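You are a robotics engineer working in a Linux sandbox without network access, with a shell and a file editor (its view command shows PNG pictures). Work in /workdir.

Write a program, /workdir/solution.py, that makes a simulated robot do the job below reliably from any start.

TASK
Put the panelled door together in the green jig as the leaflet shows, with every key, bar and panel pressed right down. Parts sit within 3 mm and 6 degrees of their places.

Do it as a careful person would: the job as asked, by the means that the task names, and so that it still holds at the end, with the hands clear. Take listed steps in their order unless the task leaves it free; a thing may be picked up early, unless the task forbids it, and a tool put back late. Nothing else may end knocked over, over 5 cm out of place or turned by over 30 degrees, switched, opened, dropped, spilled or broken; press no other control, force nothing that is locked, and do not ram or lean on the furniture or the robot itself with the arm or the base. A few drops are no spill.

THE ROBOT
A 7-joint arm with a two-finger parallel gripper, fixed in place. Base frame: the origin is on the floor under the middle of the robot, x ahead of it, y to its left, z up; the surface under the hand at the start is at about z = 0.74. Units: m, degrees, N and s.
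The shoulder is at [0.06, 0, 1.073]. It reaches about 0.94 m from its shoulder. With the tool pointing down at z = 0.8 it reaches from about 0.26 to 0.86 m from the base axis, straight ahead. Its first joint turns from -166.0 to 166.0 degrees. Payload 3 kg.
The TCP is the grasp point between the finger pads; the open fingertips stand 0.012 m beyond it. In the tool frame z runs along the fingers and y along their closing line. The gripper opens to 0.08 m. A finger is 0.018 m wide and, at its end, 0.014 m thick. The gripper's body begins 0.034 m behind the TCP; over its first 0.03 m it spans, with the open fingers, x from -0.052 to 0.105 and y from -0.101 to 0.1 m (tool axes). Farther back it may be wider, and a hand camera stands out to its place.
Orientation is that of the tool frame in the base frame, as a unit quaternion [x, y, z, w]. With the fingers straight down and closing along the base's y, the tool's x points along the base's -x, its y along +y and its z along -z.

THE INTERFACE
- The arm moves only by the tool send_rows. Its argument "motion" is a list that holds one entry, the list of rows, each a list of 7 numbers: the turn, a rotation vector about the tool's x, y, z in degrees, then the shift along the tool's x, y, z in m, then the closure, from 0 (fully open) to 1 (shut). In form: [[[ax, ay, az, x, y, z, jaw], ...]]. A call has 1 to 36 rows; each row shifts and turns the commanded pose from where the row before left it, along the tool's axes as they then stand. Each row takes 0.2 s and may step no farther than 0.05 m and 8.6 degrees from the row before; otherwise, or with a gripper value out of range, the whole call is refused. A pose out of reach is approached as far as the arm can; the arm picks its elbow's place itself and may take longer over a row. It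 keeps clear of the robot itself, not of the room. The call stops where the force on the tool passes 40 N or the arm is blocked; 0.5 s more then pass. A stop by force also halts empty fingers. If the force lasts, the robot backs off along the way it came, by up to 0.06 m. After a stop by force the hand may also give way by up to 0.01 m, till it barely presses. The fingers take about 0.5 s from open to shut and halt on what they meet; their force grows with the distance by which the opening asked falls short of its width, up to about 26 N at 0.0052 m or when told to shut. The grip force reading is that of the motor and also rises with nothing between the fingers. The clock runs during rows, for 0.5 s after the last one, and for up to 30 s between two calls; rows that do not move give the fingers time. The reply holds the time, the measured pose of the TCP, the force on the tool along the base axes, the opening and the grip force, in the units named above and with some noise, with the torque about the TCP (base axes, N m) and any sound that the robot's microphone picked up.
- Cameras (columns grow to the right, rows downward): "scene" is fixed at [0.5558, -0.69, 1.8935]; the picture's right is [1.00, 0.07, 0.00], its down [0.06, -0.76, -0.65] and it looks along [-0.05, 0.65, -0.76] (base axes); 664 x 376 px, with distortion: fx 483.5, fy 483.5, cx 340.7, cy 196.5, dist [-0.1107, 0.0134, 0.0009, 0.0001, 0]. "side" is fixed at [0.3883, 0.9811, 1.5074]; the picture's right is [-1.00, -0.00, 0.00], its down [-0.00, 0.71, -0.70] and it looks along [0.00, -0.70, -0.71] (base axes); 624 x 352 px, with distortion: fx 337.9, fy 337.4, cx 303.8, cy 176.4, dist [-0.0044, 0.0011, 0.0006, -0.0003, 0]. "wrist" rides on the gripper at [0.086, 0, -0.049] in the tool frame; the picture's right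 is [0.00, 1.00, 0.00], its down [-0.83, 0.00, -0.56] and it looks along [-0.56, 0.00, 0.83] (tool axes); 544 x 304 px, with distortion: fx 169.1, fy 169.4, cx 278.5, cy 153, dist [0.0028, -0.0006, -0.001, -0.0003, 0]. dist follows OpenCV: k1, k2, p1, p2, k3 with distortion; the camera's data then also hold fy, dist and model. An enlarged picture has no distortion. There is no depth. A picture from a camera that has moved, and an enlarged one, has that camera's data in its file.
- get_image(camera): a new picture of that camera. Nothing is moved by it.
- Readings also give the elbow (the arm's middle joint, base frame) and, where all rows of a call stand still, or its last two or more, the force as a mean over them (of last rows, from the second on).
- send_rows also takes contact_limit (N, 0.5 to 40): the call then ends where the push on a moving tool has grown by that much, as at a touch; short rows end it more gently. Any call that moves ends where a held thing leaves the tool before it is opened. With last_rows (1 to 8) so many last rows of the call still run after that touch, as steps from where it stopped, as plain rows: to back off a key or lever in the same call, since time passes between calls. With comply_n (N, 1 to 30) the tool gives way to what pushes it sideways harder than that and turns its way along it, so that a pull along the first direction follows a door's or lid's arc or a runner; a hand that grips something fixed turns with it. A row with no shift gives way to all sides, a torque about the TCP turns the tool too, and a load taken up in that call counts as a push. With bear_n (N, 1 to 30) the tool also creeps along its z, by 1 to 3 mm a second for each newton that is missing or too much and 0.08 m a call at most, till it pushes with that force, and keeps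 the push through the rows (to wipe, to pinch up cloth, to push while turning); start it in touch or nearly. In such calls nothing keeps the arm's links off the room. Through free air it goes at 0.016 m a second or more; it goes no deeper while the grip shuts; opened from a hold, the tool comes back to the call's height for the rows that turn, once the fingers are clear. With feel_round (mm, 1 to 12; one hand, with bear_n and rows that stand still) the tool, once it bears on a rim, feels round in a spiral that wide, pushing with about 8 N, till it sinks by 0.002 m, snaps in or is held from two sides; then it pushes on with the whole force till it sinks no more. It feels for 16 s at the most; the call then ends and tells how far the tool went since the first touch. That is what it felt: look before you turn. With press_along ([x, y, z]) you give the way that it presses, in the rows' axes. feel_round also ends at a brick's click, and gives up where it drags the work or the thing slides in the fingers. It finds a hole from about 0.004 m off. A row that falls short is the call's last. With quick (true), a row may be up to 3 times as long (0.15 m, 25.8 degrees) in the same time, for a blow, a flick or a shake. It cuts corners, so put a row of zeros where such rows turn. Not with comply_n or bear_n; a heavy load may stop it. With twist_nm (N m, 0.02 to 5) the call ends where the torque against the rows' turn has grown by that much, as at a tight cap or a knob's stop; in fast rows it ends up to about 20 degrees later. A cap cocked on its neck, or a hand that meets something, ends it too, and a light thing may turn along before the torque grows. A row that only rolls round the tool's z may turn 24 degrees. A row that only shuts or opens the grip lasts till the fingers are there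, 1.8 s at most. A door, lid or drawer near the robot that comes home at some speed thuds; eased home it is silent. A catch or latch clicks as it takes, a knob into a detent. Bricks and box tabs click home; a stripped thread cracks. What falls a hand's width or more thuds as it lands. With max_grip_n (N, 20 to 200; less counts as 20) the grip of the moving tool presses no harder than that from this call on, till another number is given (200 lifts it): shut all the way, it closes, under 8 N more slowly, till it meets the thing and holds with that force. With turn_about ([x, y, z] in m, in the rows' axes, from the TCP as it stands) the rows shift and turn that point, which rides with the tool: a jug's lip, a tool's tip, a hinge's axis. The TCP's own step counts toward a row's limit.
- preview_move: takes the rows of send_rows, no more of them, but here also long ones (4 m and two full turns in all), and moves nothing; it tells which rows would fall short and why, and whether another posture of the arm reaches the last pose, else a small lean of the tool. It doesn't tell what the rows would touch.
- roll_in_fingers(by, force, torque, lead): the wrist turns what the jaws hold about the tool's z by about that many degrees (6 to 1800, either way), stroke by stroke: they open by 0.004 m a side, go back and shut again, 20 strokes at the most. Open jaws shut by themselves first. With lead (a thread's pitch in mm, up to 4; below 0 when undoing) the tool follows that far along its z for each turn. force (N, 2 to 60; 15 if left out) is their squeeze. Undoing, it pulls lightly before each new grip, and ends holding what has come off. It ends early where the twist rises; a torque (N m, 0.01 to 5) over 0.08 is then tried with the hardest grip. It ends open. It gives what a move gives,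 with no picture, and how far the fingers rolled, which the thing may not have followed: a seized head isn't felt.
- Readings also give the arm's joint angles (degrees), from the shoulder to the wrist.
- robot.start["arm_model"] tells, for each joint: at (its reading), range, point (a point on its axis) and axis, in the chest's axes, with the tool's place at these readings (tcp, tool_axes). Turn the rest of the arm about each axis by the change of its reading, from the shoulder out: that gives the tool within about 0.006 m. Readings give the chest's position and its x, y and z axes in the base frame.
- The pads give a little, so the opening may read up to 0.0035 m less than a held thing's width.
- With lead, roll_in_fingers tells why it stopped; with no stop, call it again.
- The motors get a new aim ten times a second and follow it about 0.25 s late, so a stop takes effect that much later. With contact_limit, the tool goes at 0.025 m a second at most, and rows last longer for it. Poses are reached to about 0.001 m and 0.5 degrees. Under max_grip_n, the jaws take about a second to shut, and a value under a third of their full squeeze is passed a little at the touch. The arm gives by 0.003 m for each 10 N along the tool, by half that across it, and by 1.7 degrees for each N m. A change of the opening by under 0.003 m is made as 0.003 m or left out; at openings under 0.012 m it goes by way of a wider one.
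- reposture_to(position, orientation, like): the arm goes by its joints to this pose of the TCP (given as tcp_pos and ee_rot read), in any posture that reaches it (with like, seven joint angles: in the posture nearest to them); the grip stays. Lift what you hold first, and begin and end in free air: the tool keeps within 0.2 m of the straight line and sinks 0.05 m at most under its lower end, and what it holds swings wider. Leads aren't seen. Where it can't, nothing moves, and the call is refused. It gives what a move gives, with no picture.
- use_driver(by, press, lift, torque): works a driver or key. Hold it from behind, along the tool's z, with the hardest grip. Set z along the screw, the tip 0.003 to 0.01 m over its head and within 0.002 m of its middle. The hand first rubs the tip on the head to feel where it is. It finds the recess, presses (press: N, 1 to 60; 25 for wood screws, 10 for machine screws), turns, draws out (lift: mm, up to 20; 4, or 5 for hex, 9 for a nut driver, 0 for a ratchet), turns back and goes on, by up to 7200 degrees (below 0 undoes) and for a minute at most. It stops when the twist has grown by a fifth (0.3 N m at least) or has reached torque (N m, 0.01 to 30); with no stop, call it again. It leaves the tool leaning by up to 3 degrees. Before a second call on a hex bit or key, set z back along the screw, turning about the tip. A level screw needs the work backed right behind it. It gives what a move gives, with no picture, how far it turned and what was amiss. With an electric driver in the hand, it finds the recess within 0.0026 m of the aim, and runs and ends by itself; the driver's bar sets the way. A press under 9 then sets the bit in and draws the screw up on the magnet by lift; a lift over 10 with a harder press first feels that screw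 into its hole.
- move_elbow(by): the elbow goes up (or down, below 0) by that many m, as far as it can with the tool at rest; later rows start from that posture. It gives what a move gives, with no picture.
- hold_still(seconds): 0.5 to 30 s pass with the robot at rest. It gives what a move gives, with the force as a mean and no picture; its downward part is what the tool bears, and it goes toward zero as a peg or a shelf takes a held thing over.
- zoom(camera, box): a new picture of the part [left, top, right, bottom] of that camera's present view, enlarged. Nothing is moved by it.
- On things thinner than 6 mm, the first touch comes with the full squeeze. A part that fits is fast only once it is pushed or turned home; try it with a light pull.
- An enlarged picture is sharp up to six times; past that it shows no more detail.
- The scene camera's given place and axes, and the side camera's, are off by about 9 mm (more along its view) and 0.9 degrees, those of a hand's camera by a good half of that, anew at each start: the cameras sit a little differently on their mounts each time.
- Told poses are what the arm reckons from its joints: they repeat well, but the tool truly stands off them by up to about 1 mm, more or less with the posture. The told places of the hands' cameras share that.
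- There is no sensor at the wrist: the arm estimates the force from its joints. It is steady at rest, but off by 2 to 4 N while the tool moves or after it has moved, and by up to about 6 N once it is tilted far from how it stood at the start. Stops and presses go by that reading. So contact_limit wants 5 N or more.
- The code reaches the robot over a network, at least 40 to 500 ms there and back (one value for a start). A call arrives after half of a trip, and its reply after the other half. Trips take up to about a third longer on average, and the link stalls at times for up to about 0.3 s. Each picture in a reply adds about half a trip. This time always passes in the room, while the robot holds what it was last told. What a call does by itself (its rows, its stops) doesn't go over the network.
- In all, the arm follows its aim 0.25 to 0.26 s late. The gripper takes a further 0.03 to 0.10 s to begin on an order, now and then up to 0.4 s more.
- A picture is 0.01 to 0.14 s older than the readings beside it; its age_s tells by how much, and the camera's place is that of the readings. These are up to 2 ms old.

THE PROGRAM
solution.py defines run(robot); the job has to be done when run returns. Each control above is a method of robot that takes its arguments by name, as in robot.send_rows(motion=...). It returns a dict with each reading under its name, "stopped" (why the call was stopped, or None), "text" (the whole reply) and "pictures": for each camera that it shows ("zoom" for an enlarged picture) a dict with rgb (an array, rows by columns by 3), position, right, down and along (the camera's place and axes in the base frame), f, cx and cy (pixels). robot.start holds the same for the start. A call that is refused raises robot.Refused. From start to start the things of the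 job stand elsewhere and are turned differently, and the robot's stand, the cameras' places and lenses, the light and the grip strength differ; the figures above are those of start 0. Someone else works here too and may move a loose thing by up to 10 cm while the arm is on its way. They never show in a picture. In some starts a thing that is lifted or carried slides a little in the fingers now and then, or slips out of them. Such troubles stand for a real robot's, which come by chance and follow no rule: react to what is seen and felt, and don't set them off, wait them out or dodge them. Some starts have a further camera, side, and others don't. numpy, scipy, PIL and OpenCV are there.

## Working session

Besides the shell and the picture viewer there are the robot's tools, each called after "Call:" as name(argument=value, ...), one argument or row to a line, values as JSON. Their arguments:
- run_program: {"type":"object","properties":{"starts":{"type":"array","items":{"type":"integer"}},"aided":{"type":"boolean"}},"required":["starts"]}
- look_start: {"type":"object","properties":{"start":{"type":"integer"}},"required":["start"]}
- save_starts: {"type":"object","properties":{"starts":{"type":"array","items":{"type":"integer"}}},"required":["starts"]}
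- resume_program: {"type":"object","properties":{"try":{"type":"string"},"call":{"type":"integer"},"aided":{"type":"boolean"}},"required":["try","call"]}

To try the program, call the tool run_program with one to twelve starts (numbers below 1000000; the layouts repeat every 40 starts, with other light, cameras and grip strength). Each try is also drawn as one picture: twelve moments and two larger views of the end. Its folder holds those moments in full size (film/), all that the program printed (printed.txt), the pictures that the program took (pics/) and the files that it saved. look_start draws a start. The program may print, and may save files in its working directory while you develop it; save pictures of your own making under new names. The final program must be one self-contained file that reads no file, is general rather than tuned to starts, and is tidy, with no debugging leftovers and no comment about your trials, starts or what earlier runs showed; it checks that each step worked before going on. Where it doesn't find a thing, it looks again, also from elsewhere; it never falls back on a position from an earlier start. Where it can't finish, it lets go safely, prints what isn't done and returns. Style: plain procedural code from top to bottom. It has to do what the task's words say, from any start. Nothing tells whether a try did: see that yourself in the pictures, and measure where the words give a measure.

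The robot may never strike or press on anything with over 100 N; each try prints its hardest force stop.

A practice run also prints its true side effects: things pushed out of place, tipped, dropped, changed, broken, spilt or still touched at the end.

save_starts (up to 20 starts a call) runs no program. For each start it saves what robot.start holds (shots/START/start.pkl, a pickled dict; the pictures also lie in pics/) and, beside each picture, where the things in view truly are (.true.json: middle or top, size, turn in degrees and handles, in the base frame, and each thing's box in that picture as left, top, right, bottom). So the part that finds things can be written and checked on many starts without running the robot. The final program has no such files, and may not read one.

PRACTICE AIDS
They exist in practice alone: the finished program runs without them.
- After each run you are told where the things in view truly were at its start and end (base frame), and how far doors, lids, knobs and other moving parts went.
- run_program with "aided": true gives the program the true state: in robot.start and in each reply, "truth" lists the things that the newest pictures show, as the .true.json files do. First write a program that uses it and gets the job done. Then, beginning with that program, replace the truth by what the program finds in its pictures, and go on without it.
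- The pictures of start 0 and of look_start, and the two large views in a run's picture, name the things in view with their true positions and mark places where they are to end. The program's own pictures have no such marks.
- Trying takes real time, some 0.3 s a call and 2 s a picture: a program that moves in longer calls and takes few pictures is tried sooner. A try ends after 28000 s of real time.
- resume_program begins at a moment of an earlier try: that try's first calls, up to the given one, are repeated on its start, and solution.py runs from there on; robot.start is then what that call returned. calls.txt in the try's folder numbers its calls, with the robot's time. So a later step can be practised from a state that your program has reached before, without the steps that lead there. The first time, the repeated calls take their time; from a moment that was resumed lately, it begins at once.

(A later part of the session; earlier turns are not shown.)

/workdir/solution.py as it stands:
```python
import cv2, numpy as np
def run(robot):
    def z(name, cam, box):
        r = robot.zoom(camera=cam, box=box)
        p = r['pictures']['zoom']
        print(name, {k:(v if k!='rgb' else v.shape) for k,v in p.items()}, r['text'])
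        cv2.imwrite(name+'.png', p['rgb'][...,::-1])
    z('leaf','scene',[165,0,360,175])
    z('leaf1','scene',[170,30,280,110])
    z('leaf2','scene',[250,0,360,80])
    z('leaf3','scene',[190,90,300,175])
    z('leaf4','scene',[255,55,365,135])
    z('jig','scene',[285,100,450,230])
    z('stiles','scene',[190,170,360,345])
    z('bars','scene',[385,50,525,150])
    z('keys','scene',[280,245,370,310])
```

View /workdir/runs/004_start1/film.png

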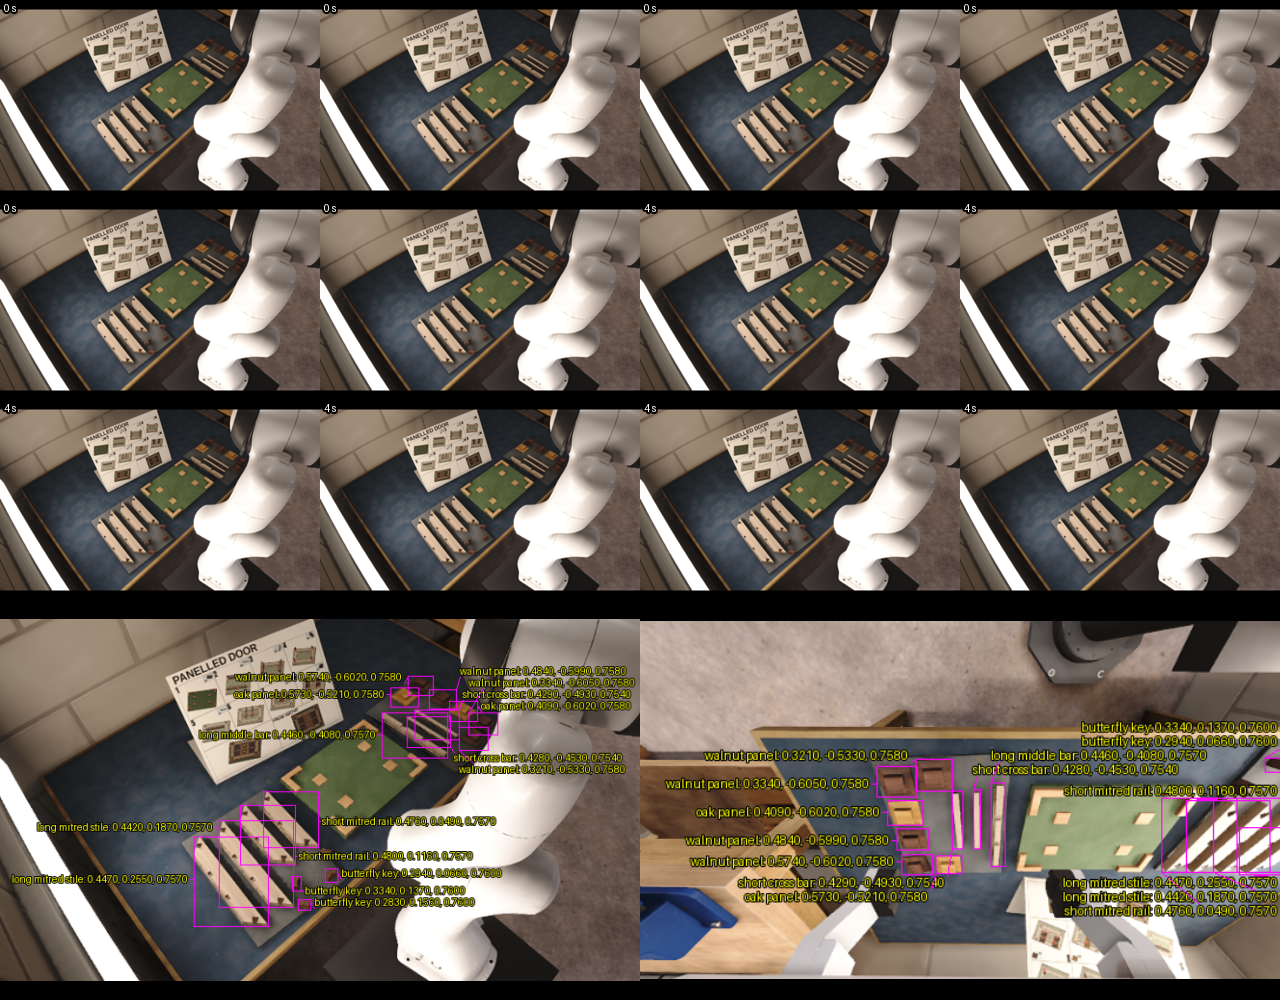

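```bash
cd /workdir/runs/004_start1; python3 -c "
import cv2,numpy as np
r=lambda n:cv2.imread(n+'.png')
cv2.imwrite('/tmp/a.png',np.vstack([np.hstack([r('leaf1'),r('leaf2')]),np.hstack([r('leaf3'),r('leaf4')])]))
cv2.imwrite('/tmp/b.png',np.vstack([np.hstack([r('jig'),r('stiles')]),np.hstack([r('bars'),r('keys')])]))
"
```

```text
(no output)
```

View /tmp/a.png

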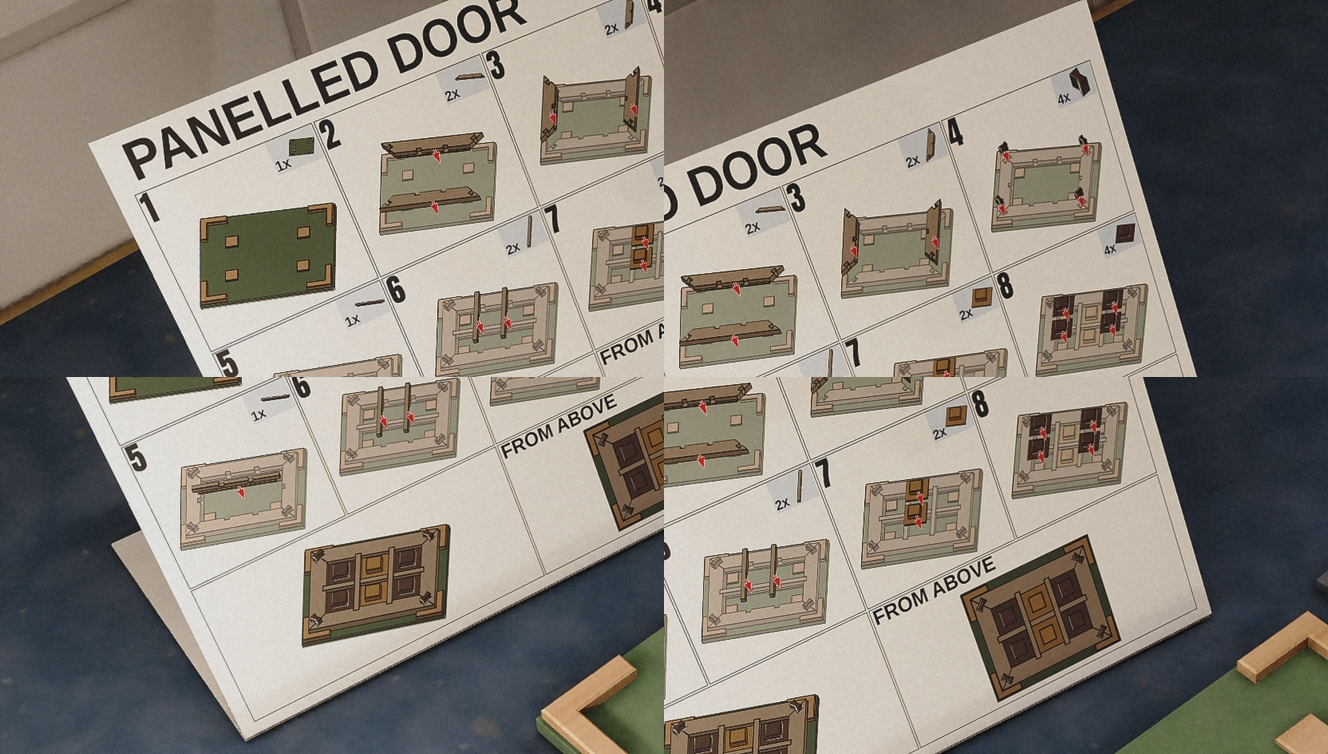

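View /tmp/b.png

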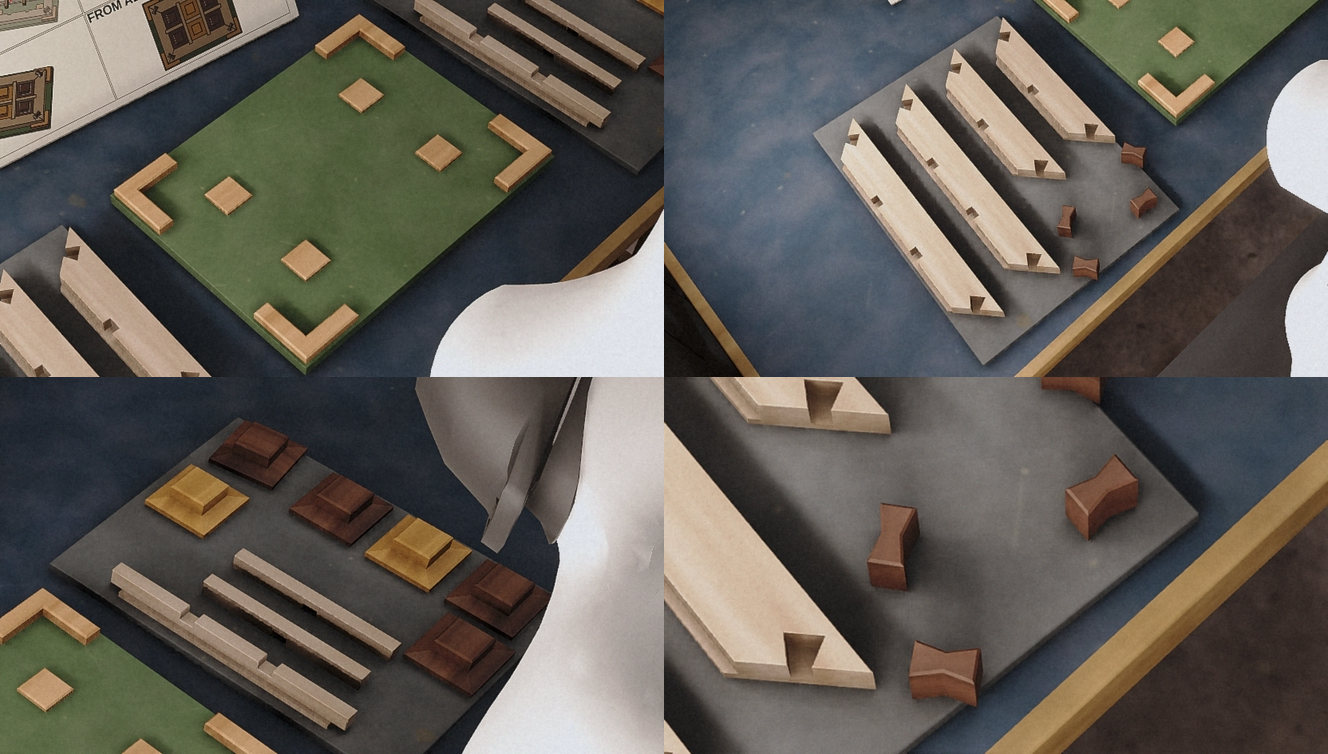

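```bash
cd /workdir; python3 - <<'E'
import cv2,numpy as np,pickle
ims=[]
for s in range(40):
    d=pickle.load(open(f'shots/{s}/start.pkl','rb'))
    im=d['pictures']['scene']['rgb'][...,::-1]
    print(s,im.shape,d['pictures']['scene']['f'],np.round(d['pictures']['scene']['position'],2),'| wrist',d['pictures']['wrist']['rgb'].shape,d['pictures']['wrist']['f'],np.round(d['pictures']['wrist']['position']-d['tcp_pos'],4),np.round(d['pictures']['wrist']['along'],3),d['pictures']['wrist']['dist'][0], '| side', d['pictures']['side']['f'])
    im=cv2.resize(im,(480,272),interpolation=cv2.INTER_AREA)
    cv2.putText(im,str(s),(5,20),0,0.7,(0,255,255),2)
    ims.append(im)
for k in range(2):
    cv2.imwrite(f'/tmp/m{k}.png',np.vstack([np.hstack(ims[k*20+i*4:k*20+i*4+4]) for i in range(5)]))
E
```

```text
0 (376, 664, 3) 483.5 [ 0.56 -0.69  1.89] | wrist (304, 544, 3) 169.1 [-0.0869  0.0004  0.0492] [ 0.561 -0.    -0.828] 0.0028 | side 337.9
1 (376, 664, 3) 438.6 [0.   0.35 1.64] | wrist (304, 544, 3) 169.1 [-0.0853 -0.001   0.0492] [ 0.561 -0.003 -0.828] 0.0028 | side 462.2
2 (376, 664, 3) 425.0 [ 0.69 -0.68  1.42] | wrist (304, 544, 3) 169.1 [-0.0861 -0.0012  0.0494] [ 0.562 -0.001 -0.827] 0.0028 | side 384.6
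3 (376, 664, 3) 401.3 [ 0.46 -0.3   1.64] | wrist (304, 544, 3) 169.1 [-0.086   0.001   0.0492] [ 0.562  0.001 -0.827] 0.0028 | side 472.8
4 (376, 664, 3) 483.5 [ 0.22 -0.03  1.87] | wrist (304, 544, 3) 169.1 [-0.0866 -0.0011  0.0494] [ 0.561  0.002 -0.828] 0.0028 | side 456.2
5 (376, 664, 3) 428.3 [ 0.64 -0.5   1.39] | wrist (304, 544, 3) 169.1 [-0.0857 -0.0011  0.0493] [ 0.562 -0.    -0.827] 0.0028 | side 472.8
6 (376, 664, 3) 407.7 [ 0.58 -0.49  1.62] | wrist (304, 544, 3) 169.1 [-0.0867 -0.0001  0.0493] [ 0.563 -0.    -0.827] 0.0028 | side 401.2
7 (376, 664, 3) 483.5 [-0.14 -1.21  1.57] | wrist (304, 544, 3) 169.1 [-0.0867  0.0012  0.0495] [ 0.562 -0.001 -0.827] 0.0028 | side 340.2
8 (376, 664, 3) 406.0 [-0.1  -0.78  1.46] | wrist (304, 544, 3) 169.1 [-0.0862  0.0011  0.0488] [ 0.561 -0.002 -0.828] 0.0028 | side 463.1
9 (376, 664, 3) 448.5 [ 0.49 -0.54  1.39] | wrist (304, 544, 3) 169.1 [-0.0871 -0.0004  0.0494] [ 0.562 -0.001 -0.827] 0.0028 | side 472.8
10 (376, 664, 3) 447.0 [ 0.57 -0.47  1.52] | wrist (304, 544, 3) 169.1 [-0.0853  0.0001  0.049 ] [ 0.563  0.002 -0.826] 0.0028 | side 329.6
11 (376, 664, 3) 444.6 [ 0.53 -0.73  1.4 ] | wrist (304, 544, 3) 169.1 [-0.085   0.0002  0.0493] [ 0.563 -0.002 -0.826] 0.0028 | side 313.1
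12 (376, 664, 3) 405.3 [-0.24  0.34  1.64] | wrist (304, 544, 3) 169.1 [-0.0855  0.0006  0.049 ] [ 0.564  0.001 -0.826] 0.0028 | side 365.4
13 (376, 664, 3) 451.6 [ 0.48 -0.42  1.63] | wrist (304, 544, 3) 169.1 [-0.0873 -0.0008  0.0493] [ 0.564  0.    -0.826] 0.0028 | side 401.9
14 (376, 664, 3) 483.5 [-0.06 -1.01  1.84] | wrist (304, 544, 3) 169.1 [-0.0868  0.0006  0.0494] [ 0.562  0.    -0.827] 0.0028 | side 388.8
15 (376, 664, 3) 398.4 [ 0.65 -0.54  1.53] | wrist (304, 544, 3) 169.1 [-0.0855 -0.0009  0.0493] [ 0.562 -0.    -0.827] 0.0028 | side 430.7
16 (376, 664, 3) 465.8 [ 0.45 -0.54  1.54] | wrist (304, 544, 3) 169.1 [-0.0867  0.0007  0.049 ] [ 0.563  0.001 -0.827] 0.0028 | side 472.8
17 (376, 664, 3) 407.6 [ 0.02 -0.94  1.39] | wrist (304, 544, 3) 169.1 [-0.0825  0.001   0.0443] [ 0.562  0.    -0.827] 0.0028 | side 472.8
18 (376, 664, 3) 413.9 [-0.33  0.27  1.54] | wrist (304, 544, 3) 169.1 [-0.0855  0.0007  0.0492] [ 0.562  0.001 -0.827] 0.0028 | side 383.4
19 (376, 664, 3) 400.0 [ 0.77 -0.4   1.59] | wrist (304, 544, 3) 169.1 [-0.0864  0.0005  0.049 ] [ 0.562  0.    -0.827] 0.0028 | side 472.8
20 (376, 664, 3) 437.4 [-0.11 -0.72  1.45] | wrist (304, 544, 3) 169.1 [-0.0867  0.0009  0.049 ] [ 0.562 -0.001 -0.827] 0.0028 | side 382.2
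21 (376, 664, 3) 427.4 [ 0.73 -0.53  1.4 ] | wrist (304, 544, 3) 169.1 [-0.0867 -0.0008  0.0491] [ 0.566  0.002 -0.824] 0.0028 | side 380.1
22 (376, 664, 3) 433.1 [-0.28  0.38  1.64] | wrist (304, 544, 3) 169.1 [-0.0864  0.0003  0.0491] [ 0.563 -0.001 -0.826] 0.0028 | side 406.5
23 (376, 664, 3) 450.0 [ 0.66 -0.65  1.46] | wrist (304, 544, 3) 169.1 [-0.0857 -0.001   0.0492] [ 0.562  0.    -0.827] 0.0028 | side 434.1
24 (376, 664, 3) 483.5 [ 0.34 -0.65  1.83] | wrist (304, 544, 3) 169.1 [-0.0871  0.0006  0.0492] [ 0.563 -0.    -0.826] 0.0028 | side 342.9
25 (376, 664, 3) 480.5 [ 0.86 -0.77  1.77] | wrist (304, 544, 3) 169.1 [-0.0864 -0.0009  0.0489] [ 0.562 -0.001 -0.827] 0.0028 | side 332.4
26 (376, 664, 3) 483.5 [ 0.17 -0.66  1.6 ] | wrist (304, 544, 3) 169.1 [-0.0867 -0.0004  0.0492] [ 0.563  0.001 -0.826] 0.0028 | side 472.8
27 (376, 664, 3) 459.6 [ 0.37 -0.54  1.58] | wrist (304, 544, 3) 169.1 [-0.0851 -0.0004  0.0494] [ 0.562 -0.001 -0.827] 0.0028 | side 338.9
28 (376, 664, 3) 445.4 [ 0.39 -0.4   1.66] | wrist (304, 544, 3) 169.1 [-0.0866 -0.0012  0.0491] [ 0.562  0.002 -0.827] 0.0028 | side 472.8
29 (376, 664, 3) 406.4 [ 0.64 -0.58  1.49] | wrist (304, 544, 3) 169.1 [-0.0866 -0.0009  0.0493] [ 0.562 -0.    -0.827] 0.0028 | side 472.8
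30 (376, 664, 3) 468.2 [ 0.75 -0.81  1.9 ] | wrist (304, 544, 3) 169.1 [-0.0868 -0.0005  0.0492] [ 0.563  0.001 -0.827] 0.0028 | side 470.0
31 (376, 664, 3) 443.8 [ 0.36 -0.42  1.49] | wrist (304, 544, 3) 169.1 [-0.0851  0.0009  0.049 ] [ 0.562 -0.    -0.827] 0.0028 | side 472.8
32 (376, 664, 3) 430.6 [-0.06  0.49  1.56] | wrist (304, 544, 3) 169.1 [-0.0851  0.0011  0.0492] [ 0.563 -0.001 -0.826] 0.0028 | side 407.0
33 (376, 664, 3) 400.1 [ 0.72 -0.48  1.59] | wrist (304, 544, 3) 169.1 [-0.0866 -0.0006  0.049 ] [ 0.563 -0.001 -0.827] 0.0028 | side 333.0
34 (376, 664, 3) 355.0 [0.37 0.42 1.68] | wrist (304, 544, 3) 169.1 [-0.0864 -0.0006  0.0488] [ 0.561  0.    -0.828] 0.0028 | side 424.0
35 (376, 664, 3) 417.3 [ 0.6  -0.33  1.63] | wrist (304, 544, 3) 169.1 [-0.0866  0.0008  0.0491] [ 0.564 -0.    -0.826] 0.0028 | side 371.1
36 (376, 664, 3) 383.7 [0.13 0.52 1.69] | wrist (304, 544, 3) 169.1 [-0.0856  0.0009  0.0493] [ 0.563  0.001 -0.826] 0.0028 | side 388.9
37 (376, 664, 3) 442.1 [ 0.4  -0.61  1.41] | wrist (304, 544, 3) 169.1 [-0.0864 -0.0008  0.0492] [ 0.561 -0.003 -0.828] 0.0028 | side 472.8
38 (376, 664, 3) 397.2 [ 0.53 -0.3   1.56] | wrist (304, 544, 3) 169.1 [-0.085   0.      0.0493] [ 0.562  0.003 -0.827] 0.0028 | side 431.4
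39 (376, 664, 3) 392.6 [ 0.35 -0.12  1.85] | wrist (304, 544, 3) 169.1 [-0.0865 -0.001   0.0493] [ 0.563 -0.    -0.826] 0.0028 | side 472.8
```

View /tmp/m0.png

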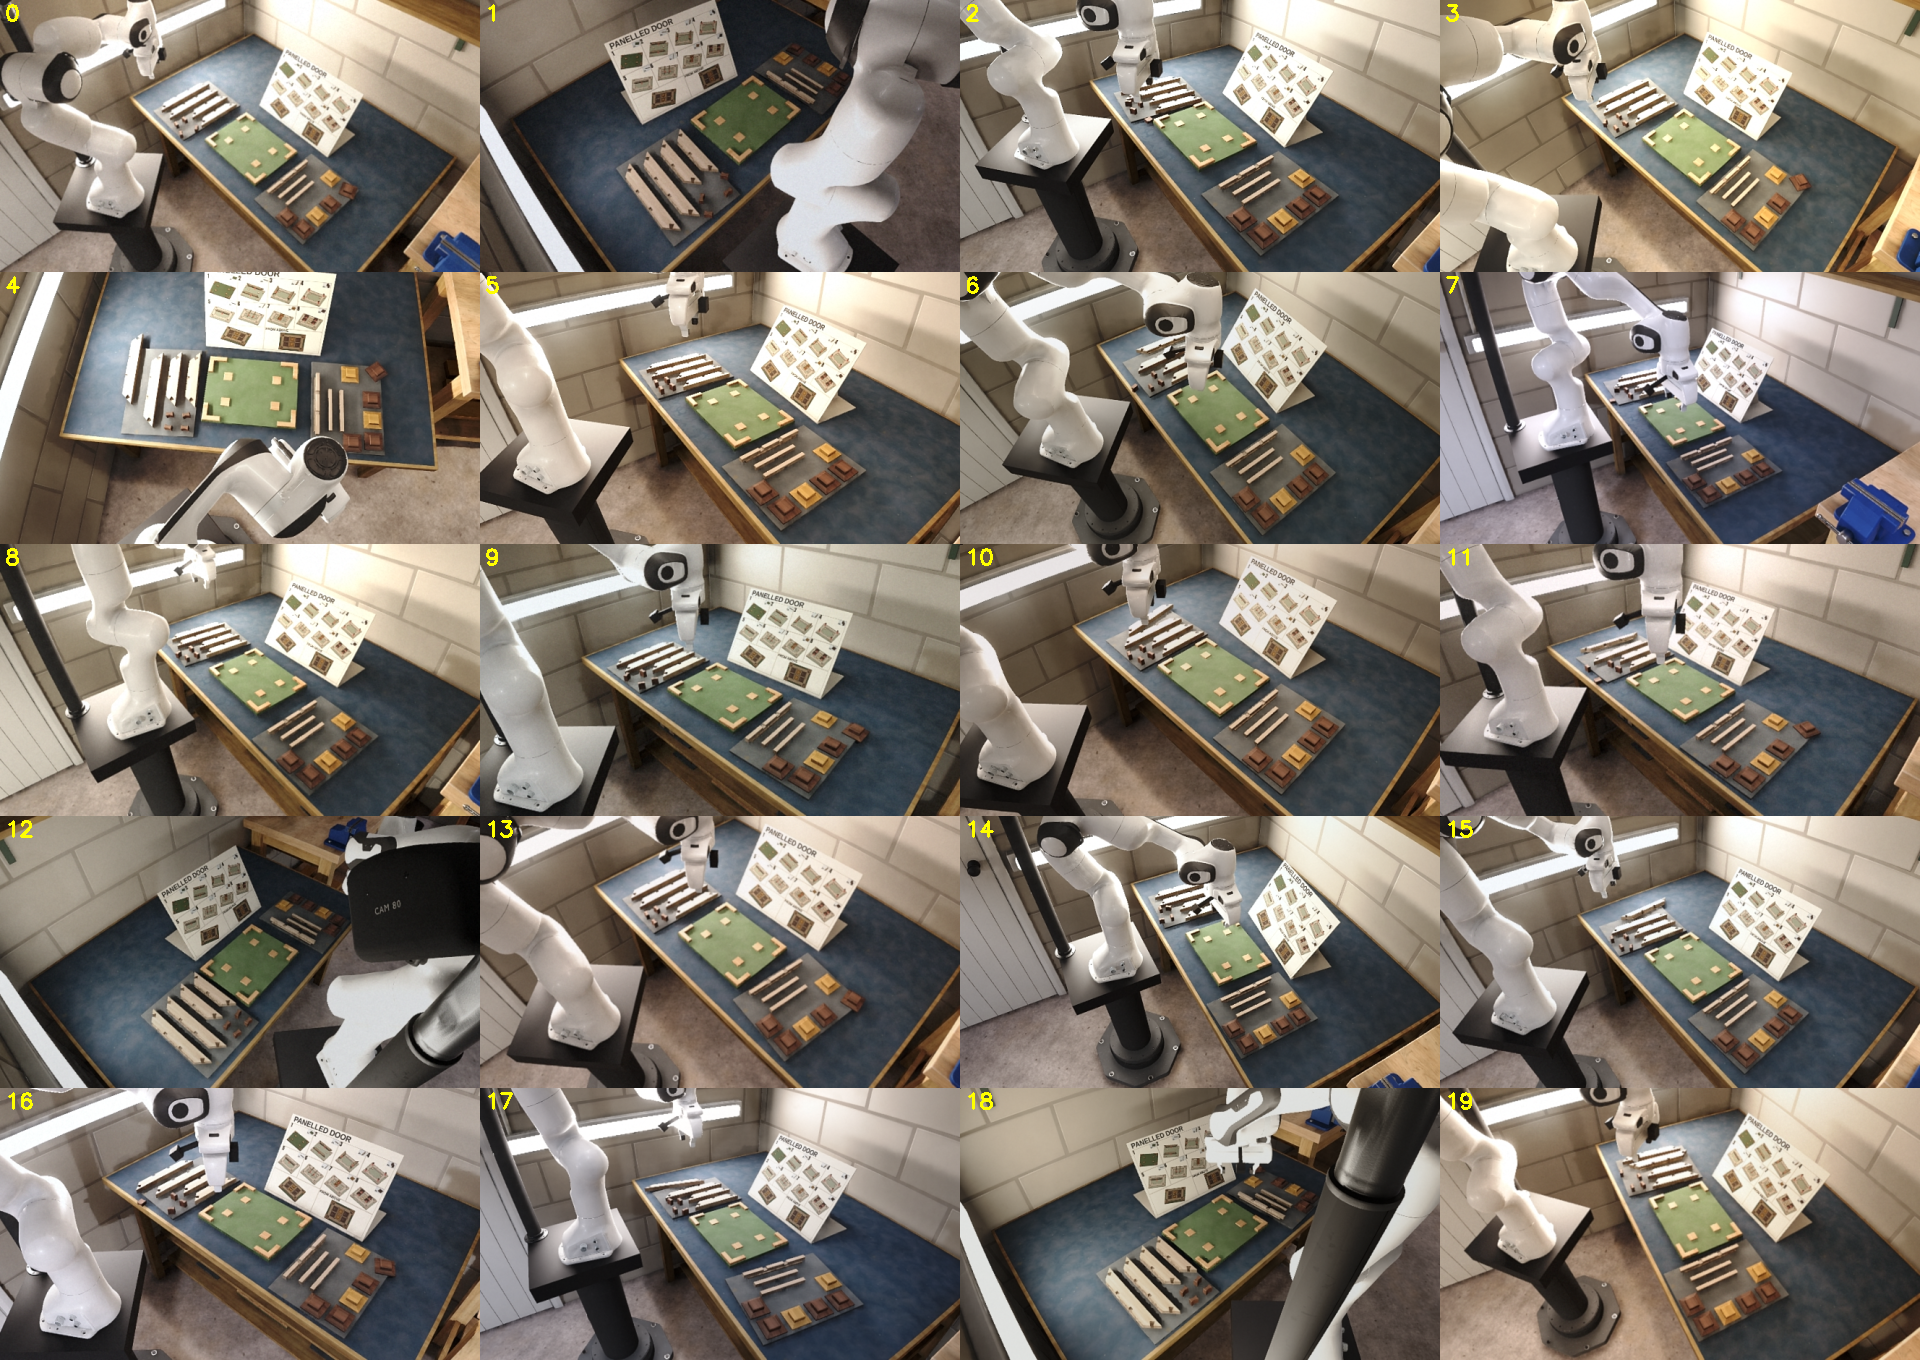

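View /tmp/m1.png

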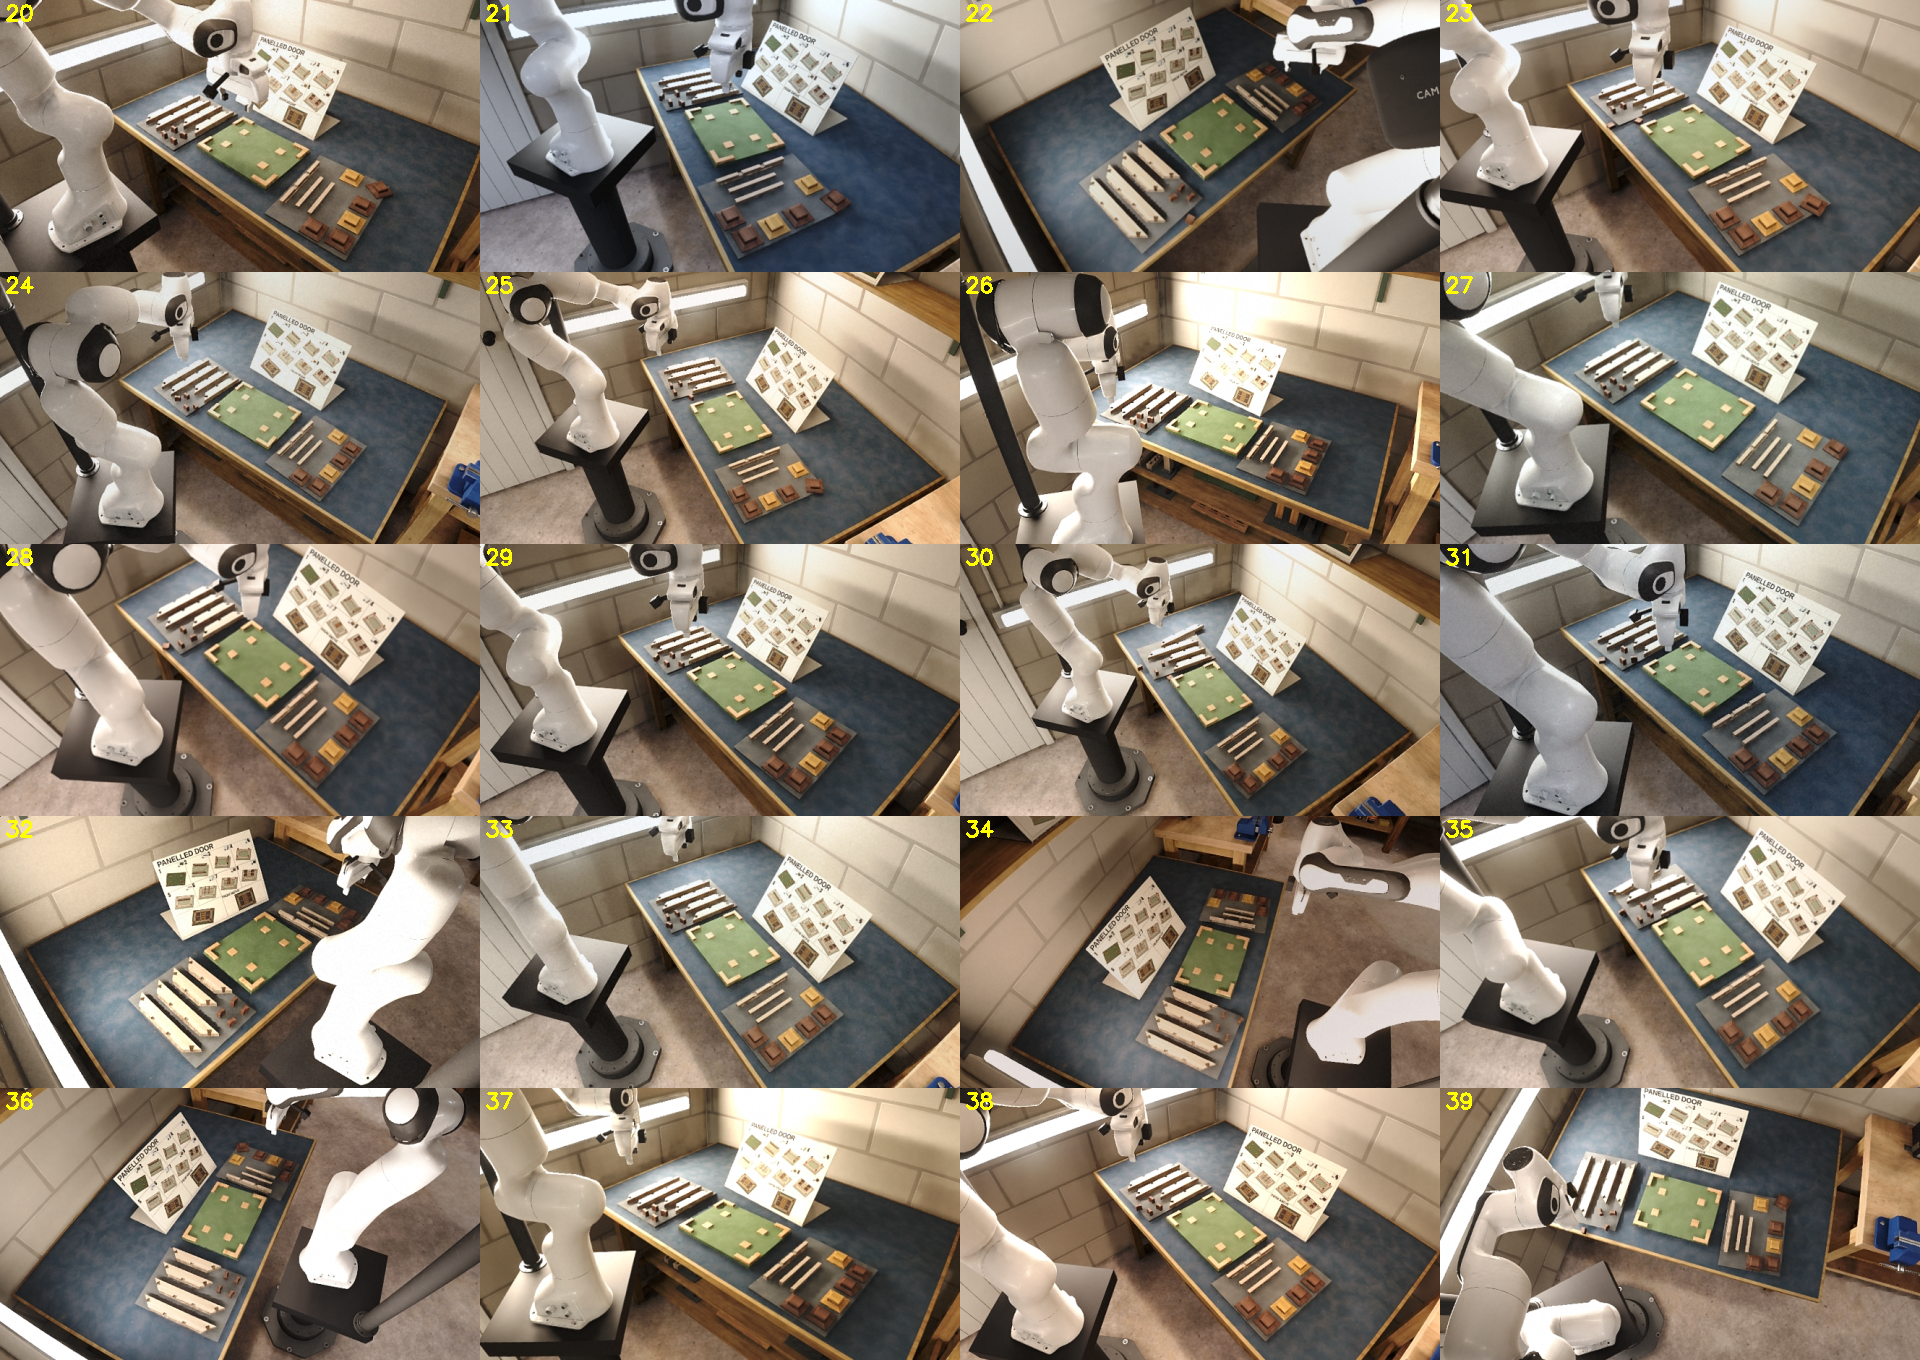

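```bash
cd /workdir; python3 - <<'E'
import json,glob,pickle,numpy as np
for s in range(40):
    T={}
    for f in glob.glob(f'shots/{s}/pics/*.true.json'):
        for t in json.load(open(f))['things']:
            T[(t['name'],tuple(t['centre']))]=t
    T=list(T.values())
    r=[np.hypot(t['centre'][0]-0.06,t['centre'][1]) for t in T]
    a=[np.degrees(np.arctan2(t['centre'][1],t['centre'][0]-0.06)) for t in T]
    print(s,'r %.2f %.2f'%(min(r),max(r)),'ang %.0f %.0f'%(min(a),max(a)),'foot',sorted(set(t['foot_top_z'][0] for t in T)),'tilt',max(t['tilt'] for t in T),'stile yaw',[t['yaw'] for t in T if 'mitred' in t['name']],'bar',[t['yaw'] for t in T if 'bar' in t['name']],'pan',[t['yaw'] for t in T if 'panel' in t['name']])
E
```

```text
0 r 0.36 0.86 ang -9 76 foot [0.748] tilt 0 stile yaw [45.0, 45.0, 45.0, 45.0] bar [45.0, 45.0, 45.0] pan [-45.0, -45.0, -45.0, -45.0, -116.0, -45.0]
1 r 0.24 0.79 ang -66 35 foot [0.748] tilt 0 stile yaw [-4.0, -4.0, -4.0, -4.0] bar [2.0, 2.0, 2.0] pan [-88.0, -88.0, -88.0, -88.0, -170.0, -88.0]
2 r 0.32 0.86 ang -16 70 foot [0.748] tilt 0 stile yaw [39.0, 39.0, 39.0, 39.0] bar [47.0, 47.0, 47.0] pan [-43.0, -43.0, -43.0, -43.0, -43.0, -43.0]
3 r 0.53 0.87 ang 6 82 foot [0.748] tilt 0 stile yaw [38.0, 38.0, 38.0, 38.0] bar [44.0, 44.0, 44.0] pan [-46.0, -46.0, -46.0, -46.0, 107.0, -46.0]
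4 r 0.43 0.88 ang -5 73 foot [0.748] tilt 0 stile yaw [48.0, 48.0, 48.0, 48.0] bar [46.0, 46.0, 46.0] pan [-44.0, -44.0, -44.0, -44.0, -6.0, -44.0]
5 r 0.45 0.79 ang -1 81 foot [0.748] tilt 0 stile yaw [42.0, 42.0, 42.0, 42.0] bar [46.0, 46.0, 46.0] pan [-44.0, -44.0, -44.0, -44.0, -44.0, -44.0]
6 r 0.30 0.79 ang -13 75 foot [0.74, 0.748] tilt 90 stile yaw [-137.0, 45.0, 45.0, 45.0] bar [46.0, 46.0, 46.0] pan [-44.0, -44.0, -44.0, -44.0, -44.0, -44.0]
7 r 0.26 0.75 ang -65 39 foot [0.74, 0.748] tilt 90 stile yaw [-4.0, -3.0, -3.0, -3.0] bar [0.0, 0.0, 0.0] pan [-90.0, -90.0, -90.0, -90.0, -90.0, -90.0]
8 r 0.31 0.71 ang -65 45 foot [0.748] tilt 0 stile yaw [-5.0, -5.0, -5.0, -5.0] bar [1.0, 1.0, 1.0] pan [-89.0, -89.0, -89.0, -89.0, -89.0, -89.0]
9 r 0.44 0.84 ang -1 81 foot [0.748] tilt 0 stile yaw [44.0, 44.0, 44.0, 44.0] bar [47.0, 47.0, 47.0] pan [-43.0, -43.0, -43.0, -43.0, 133.0, -43.0]
10 r 0.49 0.87 ang -2 72 foot [0.748] tilt 0 stile yaw [57.0, 44.0, 44.0, 44.0] bar [46.0, 46.0, 46.0] pan [-44.0, -44.0, -44.0, -44.0, -44.0, -44.0]
11 r 0.29 0.84 ang -16 78 foot [0.74, 0.748] tilt 90 stile yaw [-142.0, 45.0, 45.0, 45.0] bar [47.0, 47.0, 47.0] pan [-43.0, -43.0, -43.0, -43.0, 25.0, -43.0]
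12 r 0.33 0.76 ang -14 79 foot [0.748] tilt 0 stile yaw [44.0, 44.0, 44.0, 44.0] bar [45.0, 45.0, 45.0] pan [-45.0, -45.0, -45.0, -45.0, -45.0, -45.0]
13 r 0.42 0.81 ang -4 83 foot [0.748] tilt 0 stile yaw [43.0, 43.0, 43.0, 43.0] bar [38.0, 38.0, 38.0] pan [-52.0, -52.0, -52.0, -52.0, 143.0, -52.0]
14 r 0.26 0.73 ang -66 42 foot [0.748] tilt 0 stile yaw [-2.0, -2.0, -2.0, -2.0] bar [2.0, 2.0, 2.0] pan [-88.0, -88.0, -88.0, -88.0, -88.0, -88.0]
15 r 0.41 0.87 ang -6 70 foot [0.74, 0.748] tilt 10 stile yaw [-128.0, 40.0, 40.0, 40.0] bar [47.0, 47.0, 47.0] pan [-43.0, -43.0, -43.0, -43.0, -43.0, -43.0]
16 r 0.42 0.86 ang -7 82 foot [0.74, 0.748] tilt 90 stile yaw [43.0, 41.0, 41.0, 41.0] bar [46.0, 46.0, 46.0] pan [-44.0, -44.0, -44.0, -44.0, -18.0, -44.0]
17 r 0.31 0.83 ang -63 34 foot [0.738, 0.748] tilt 8 stile yaw [-18.0, 0.0, 0.0, 0.0] bar [-8.0, -8.0, -8.0] pan [-98.0, -98.0, -98.0, -98.0, -98.0, -98.0]
18 r 0.32 0.81 ang -12 81 foot [0.74, 0.748] tilt 11 stile yaw [45.0, 45.0, 45.0, 45.0] bar [48.0, 48.0, 48.0] pan [-42.0, -42.0, -42.0, -42.0, 14.0, -42.0]
19 r 0.43 0.84 ang -7 72 foot [0.748] tilt 0 stile yaw [41.0, 41.0, -137.0, 41.0] bar [45.0, 45.0, 45.0] pan [-45.0, -45.0, -45.0, -45.0, -45.0, -45.0]
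20 r 0.35 0.83 ang -57 31 foot [0.748] tilt 0 stile yaw [0.0, 0.0, 0.0, 0.0] bar [3.0, 3.0, 3.0] pan [-87.0, -87.0, -87.0, -87.0, -31.0, -87.0]
21 r 0.37 0.76 ang -10 85 foot [0.748] tilt 0 stile yaw [46.0, 46.0, 46.0, 46.0] bar [48.0, 48.0, 48.0] pan [-42.0, -42.0, -42.0, -42.0, -125.0, -42.0]
22 r 0.43 0.75 ang -1 87 foot [0.74, 0.748] tilt 90 stile yaw [50.0, 50.0, 50.0, 50.0] bar [42.0, 42.0, 42.0] pan [-48.0, -48.0, -48.0, -48.0, -48.0, -48.0]
23 r 0.32 0.88 ang -12 72 foot [0.74, 0.748] tilt 90 stile yaw [47.0, 47.0, 47.0, 47.0] bar [38.0, 38.0, 38.0] pan [-52.0, -52.0, -52.0, -52.0, -32.0, -52.0]
24 r 0.45 0.80 ang -1 78 foot [0.748] tilt 0 stile yaw [38.0, 38.0, 38.0, 38.0] bar [41.0, 41.0, 41.0] pan [-49.0, -49.0, -49.0, -49.0, -49.0, -49.0]
25 r 0.39 0.88 ang -11 76 foot [0.748] tilt 0 stile yaw [43.0, 43.0, 43.0, 43.0] bar [44.0, 44.0, 44.0] pan [-46.0, -46.0, -46.0, -46.0, 13.0, -46.0]
26 r 0.52 0.82 ang 7 81 foot [0.748] tilt 0 stile yaw [45.0, 45.0, 45.0, 45.0] bar [44.0, 44.0, 44.0] pan [-46.0, -46.0, -46.0, -46.0, -46.0, -46.0]
27 r 0.35 0.81 ang -12 82 foot [0.748] tilt 0 stile yaw [42.0, 42.0, 42.0, 42.0] bar [45.0, 45.0, 45.0] pan [-45.0, -45.0, -45.0, -45.0, 38.0, -45.0]
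28 r 0.37 0.70 ang -10 86 foot [0.74, 0.748] tilt 90 stile yaw [41.0, 41.0, 41.0, 41.0] bar [45.0, 45.0, 45.0] pan [-45.0, -45.0, -45.0, -45.0, -45.0, -45.0]
29 r 0.43 0.87 ang -8 72 foot [0.748] tilt 0 stile yaw [42.0, 42.0, 42.0, 42.0] bar [51.0, 51.0, 51.0] pan [-39.0, -39.0, -39.0, -39.0, -39.0, -39.0]
30 r 0.29 0.85 ang -17 68 foot [0.74, 0.748] tilt 90 stile yaw [52.0, 41.0, 41.0, 41.0] bar [52.0, 52.0, 52.0] pan [-38.0, -38.0, -38.0, -38.0, -38.0, -38.0]
31 r 0.44 0.73 ang 5 97 foot [0.74, 0.748] tilt 90 stile yaw [46.0, 46.0, 46.0, 46.0] bar [40.0, 40.0, 40.0] pan [-50.0, -50.0, -50.0, -50.0, -50.0, -50.0]
32 r 0.28 0.70 ang -62 42 foot [0.748] tilt 0 stile yaw [3.0, 3.0, 3.0, 3.0] bar [5.0, 5.0, 5.0] pan [-85.0, -85.0, -85.0, -85.0, -85.0, -85.0]
33 r 0.42 0.88 ang -8 70 foot [0.748] tilt 0 stile yaw [46.0, 46.0, 46.0, 46.0] bar [48.0, 48.0, 48.0] pan [-42.0, -42.0, -42.0, -42.0, -42.0, -42.0]
34 r 0.32 0.86 ang -58 25 foot [0.748] tilt 0 stile yaw [-5.0, -5.0, -5.0, -5.0] bar [4.0, 4.0, 4.0] pan [-86.0, -86.0, -86.0, -86.0, -86.0, -86.0]
35 r 0.43 0.84 ang -3 76 foot [0.74, 0.748] tilt 26 stile yaw [-126.0, 45.0, 45.0, 45.0] bar [45.0, 45.0, 45.0] pan [-45.0, -45.0, -45.0, -45.0, -45.0, -45.0]
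36 r 0.32 0.69 ang -59 46 foot [0.748] tilt 0 stile yaw [0.0, 0.0, 0.0, 0.0] bar [-3.0, -3.0, -3.0] pan [-93.0, -93.0, -93.0, -93.0, 31.0, -93.0]
37 r 0.41 0.79 ang -9 80 foot [0.748] tilt 0 stile yaw [45.0, 45.0, 45.0, 45.0] bar [42.0, 42.0, 42.0] pan [-48.0, -48.0, -48.0, -48.0, -48.0, -48.0]
38 r 0.52 0.82 ang 7 80 foot [0.748] tilt 0 stile yaw [46.0, 46.0, 46.0, 46.0] bar [44.0, 44.0, 44.0] pan [-46.0, -46.0, -46.0, -46.0, -46.0, -46.0]
39 r 0.37 0.88 ang -10 77 foot [0.74, 0.748] tilt 90 stile yaw [48.0, 48.0, 48.0, 48.0] bar [50.0, 50.0, 50.0] pan [-40.0, -40.0, -40.0, -40.0, -150.0, -40.0]
```

```bash
cd /workdir; python3 - <<'E'
import json,glob,pickle,numpy as np
for s in range(40):
    T={}
    for f in glob.glob(f'shots/{s}/pics/*.true.json'):
        for t in json.load(open(f))['things']:
            T[(t['name'],tuple(t['centre']))]=t
    for t in T.values():
        if t['tilt']>0 or t['foot_top_z'][0]!=0.748: print(s,{k:v for k,v in t.items() if k not in('box','size')})
E
```

```text
6 {'name': 'butterfly key', 'centre': [0.163, 0.281, 0.752], 'yaw': 63.0, 'tilt': 90, 'foot_top_z': [0.74, 0.764]}
7 {'name': 'butterfly key', 'centre': [0.27, 0.146, 0.747], 'yaw': 81.0, 'tilt': 90, 'foot_top_z': [0.74, 0.754]}
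11 {'name': 'long mitred stile', 'centre': [0.182, 0.553, 0.757], 'yaw': -142.0, 'tilt': 13, 'foot_top_z': [0.74, 0.774]}
11 {'name': 'butterfly key', 'centre': [0.136, 0.332, 0.752], 'yaw': -46.0, 'tilt': 0, 'foot_top_z': [0.74, 0.765]}
11 {'name': 'butterfly key', 'centre': [0.196, 0.255, 0.747], 'yaw': 128.0, 'tilt': 90, 'foot_top_z': [0.74, 0.754]}
15 {'name': 'long mitred stile', 'centre': [0.304, 0.666, 0.757], 'yaw': -128.0, 'tilt': 10, 'foot_top_z': [0.74, 0.775]}
16 {'name': 'butterfly key', 'centre': [0.122, 0.453, 0.747], 'yaw': -35.0, 'tilt': 90, 'foot_top_z': [0.74, 0.754]}
17 {'name': 'long mitred stile', 'centre': [0.455, 0.268, 0.756], 'yaw': -18.0, 'tilt': 8, 'foot_top_z': [0.738, 0.774]}
18 {'name': 'walnut panel', 'centre': [0.865, 0.074, 0.757], 'yaw': 14.0, 'tilt': 11, 'foot_top_z': [0.74, 0.775]}
22 {'name': 'butterfly key', 'centre': [0.088, 0.431, 0.747], 'yaw': -23.0, 'tilt': 90, 'foot_top_z': [0.74, 0.754]}
23 {'name': 'butterfly key', 'centre': [0.262, 0.254, 0.747], 'yaw': -39.0, 'tilt': 90, 'foot_top_z': [0.74, 0.754]}
28 {'name': 'butterfly key', 'centre': [0.084, 0.366, 0.747], 'yaw': -1.0, 'tilt': 90, 'foot_top_z': [0.74, 0.754]}
30 {'name': 'butterfly key', 'centre': [0.167, 0.267, 0.752], 'yaw': 45.0, 'tilt': 90, 'foot_top_z': [0.74, 0.764]}
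31 {'name': 'butterfly key', 'centre': [-0.005, 0.514, 0.747], 'yaw': 109.0, 'tilt': 90, 'foot_top_z': [0.74, 0.754]}
35 {'name': 'butterfly key', 'centre': [0.205, 0.408, 0.756], 'yaw': 32.0, 'tilt': 26, 'foot_top_z': [0.74, 0.773]}
39 {'name': 'butterfly key', 'centre': [0.144, 0.364, 0.752], 'yaw': 56.0, 'tilt': 90, 'foot_top_z': [0.74, 0.764]}
```

```bash
cd /workdir; mkdir -p dev; python3 - <<'E'
import json,glob
for s in (32,):
    for t in json.load(open(f'shots/{s}/pics/000_side.true.json'))['things']: print(t['name'],t['centre'],t['yaw'])
E
cat > dev/base.py <<'E'
import cv2, numpy as np, pickle, time
from scipy.spatial.transform import Rotation as Rot
def down(yaw, tilt=0.0):
    return Rot.from_euler('z', yaw, degrees=True).as_matrix() @ np.diag([-1., 1, -1]) @ Rot.from_euler('y', tilt, degrees=True).as_matrix()
S = {}
def note(r):
    S['r'] = r
    S['p'] = np.array(r['tcp_pos'], float); S['R'] = Rot.from_quat(r['ee_rot']).as_matrix()
    return r
def rows_to(p0, R0, p, R, jaw, step=0.04, ang=8.0):
    rv = Rot.from_matrix(R0.T @ R).as_rotvec(degrees=True)
    n = int(max(1, np.ceil(np.linalg.norm(p - p0) / step), np.ceil(np.linalg.norm(rv) / ang)))
    rows = []; Rk = R0
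    for k in range(n):
        rows.append([*(rv / n), *(Rk.T @ (p - p0) / n), jaw])
        Rk = Rk @ Rot.from_rotvec(rv / n, degrees=True).as_matrix()
    return [[float(v) for v in r] for r in rows]
def go(robot, p, R, jaw=0.0, step=0.04, log=True, **kw):
    p = np.array(p, float)
    rows = rows_to(S['p'], S['R'], p, R, jaw, step)
    for i in range(0, len(rows), 36):
        r = note(robot.send_rows(motion=[rows[i:i + 36]], **kw))
    if log: print('go', np.round(p, 4), 'err mm', np.round((S['p'] - p) * 1000, 1), np.round(Rot.from_matrix(R.T @ S['R']).as_rotvec(degrees=True), 2), r['stopped'], list(r.get('pictures', {})), r['time'], r['contact_force'])
    return r
E
cat dev/base.py - > solution.py <<'E'
def run(robot):
    note(robot.start)
    print(robot.start['text'])
    r = go(robot, [0.40, -0.15, 1.0], down(0))
    print(r['text']); print(r.keys())
    r = go(robot, [0.40, -0.15, 1.0], down(0))
    r = go(robot, [0.40, -0.15, 1.0], down(0))
    r = robot.get_image(camera='wrist'); print(r['text'], r.keys(), {k:v for k,v in r['pictures']['wrist'].items() if k!='rgb'})
    r = robot.zoom(camera='wrist', box=[136,76,408,228]); print(r['text'], r.keys(), {k:v for k,v in r['pictures']['zoom'].items() if k!='rgb'})
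    r = robot.zoom(camera='wrist', box=[0,0,544,304]); print(r['text'], r.keys(), {k:v for k,v in r['pictures']['zoom'].items() if k!='rgb'})
    r = go(robot, [0.40, -0.15, 0.9], down(60))
    r = go(robot, [0.40, -0.15, 0.9], down(60))
    r = robot.preview_move(motion=[[[0,0,0,-0.8,0,0,0]]]); print(r['text'], r)
E
```

```text
long mitred stile [0.436, 0.342, 0.757] 3.0
short mitred rail [0.485, 0.208, 0.757] 3.0
short cross bar [0.419, -0.35, 0.754] 5.0
long mitred stile [0.439, 0.274, 0.757] 3.0
short mitred rail [0.489, 0.14, 0.757] 3.0
short cross bar [0.423, -0.39, 0.754] 5.0
long middle bar [0.435, -0.305, 0.757] 5.0
walnut panel [0.333, -0.507, 0.758] -85.0
walnut panel [0.483, -0.493, 0.758] -85.0
oak panel [0.408, -0.5, 0.758] -85.0
oak panel [0.567, -0.411, 0.758] -85.0
walnut panel [0.557, -0.486, 0.758] -85.0
walnut panel [0.317, -0.436, 0.758] -85.0
butterfly key [0.304, 0.192, 0.76] -97.0
butterfly key [0.307, 0.136, 0.76] -89.0
butterfly key [0.349, 0.195, 0.76] -81.0
```

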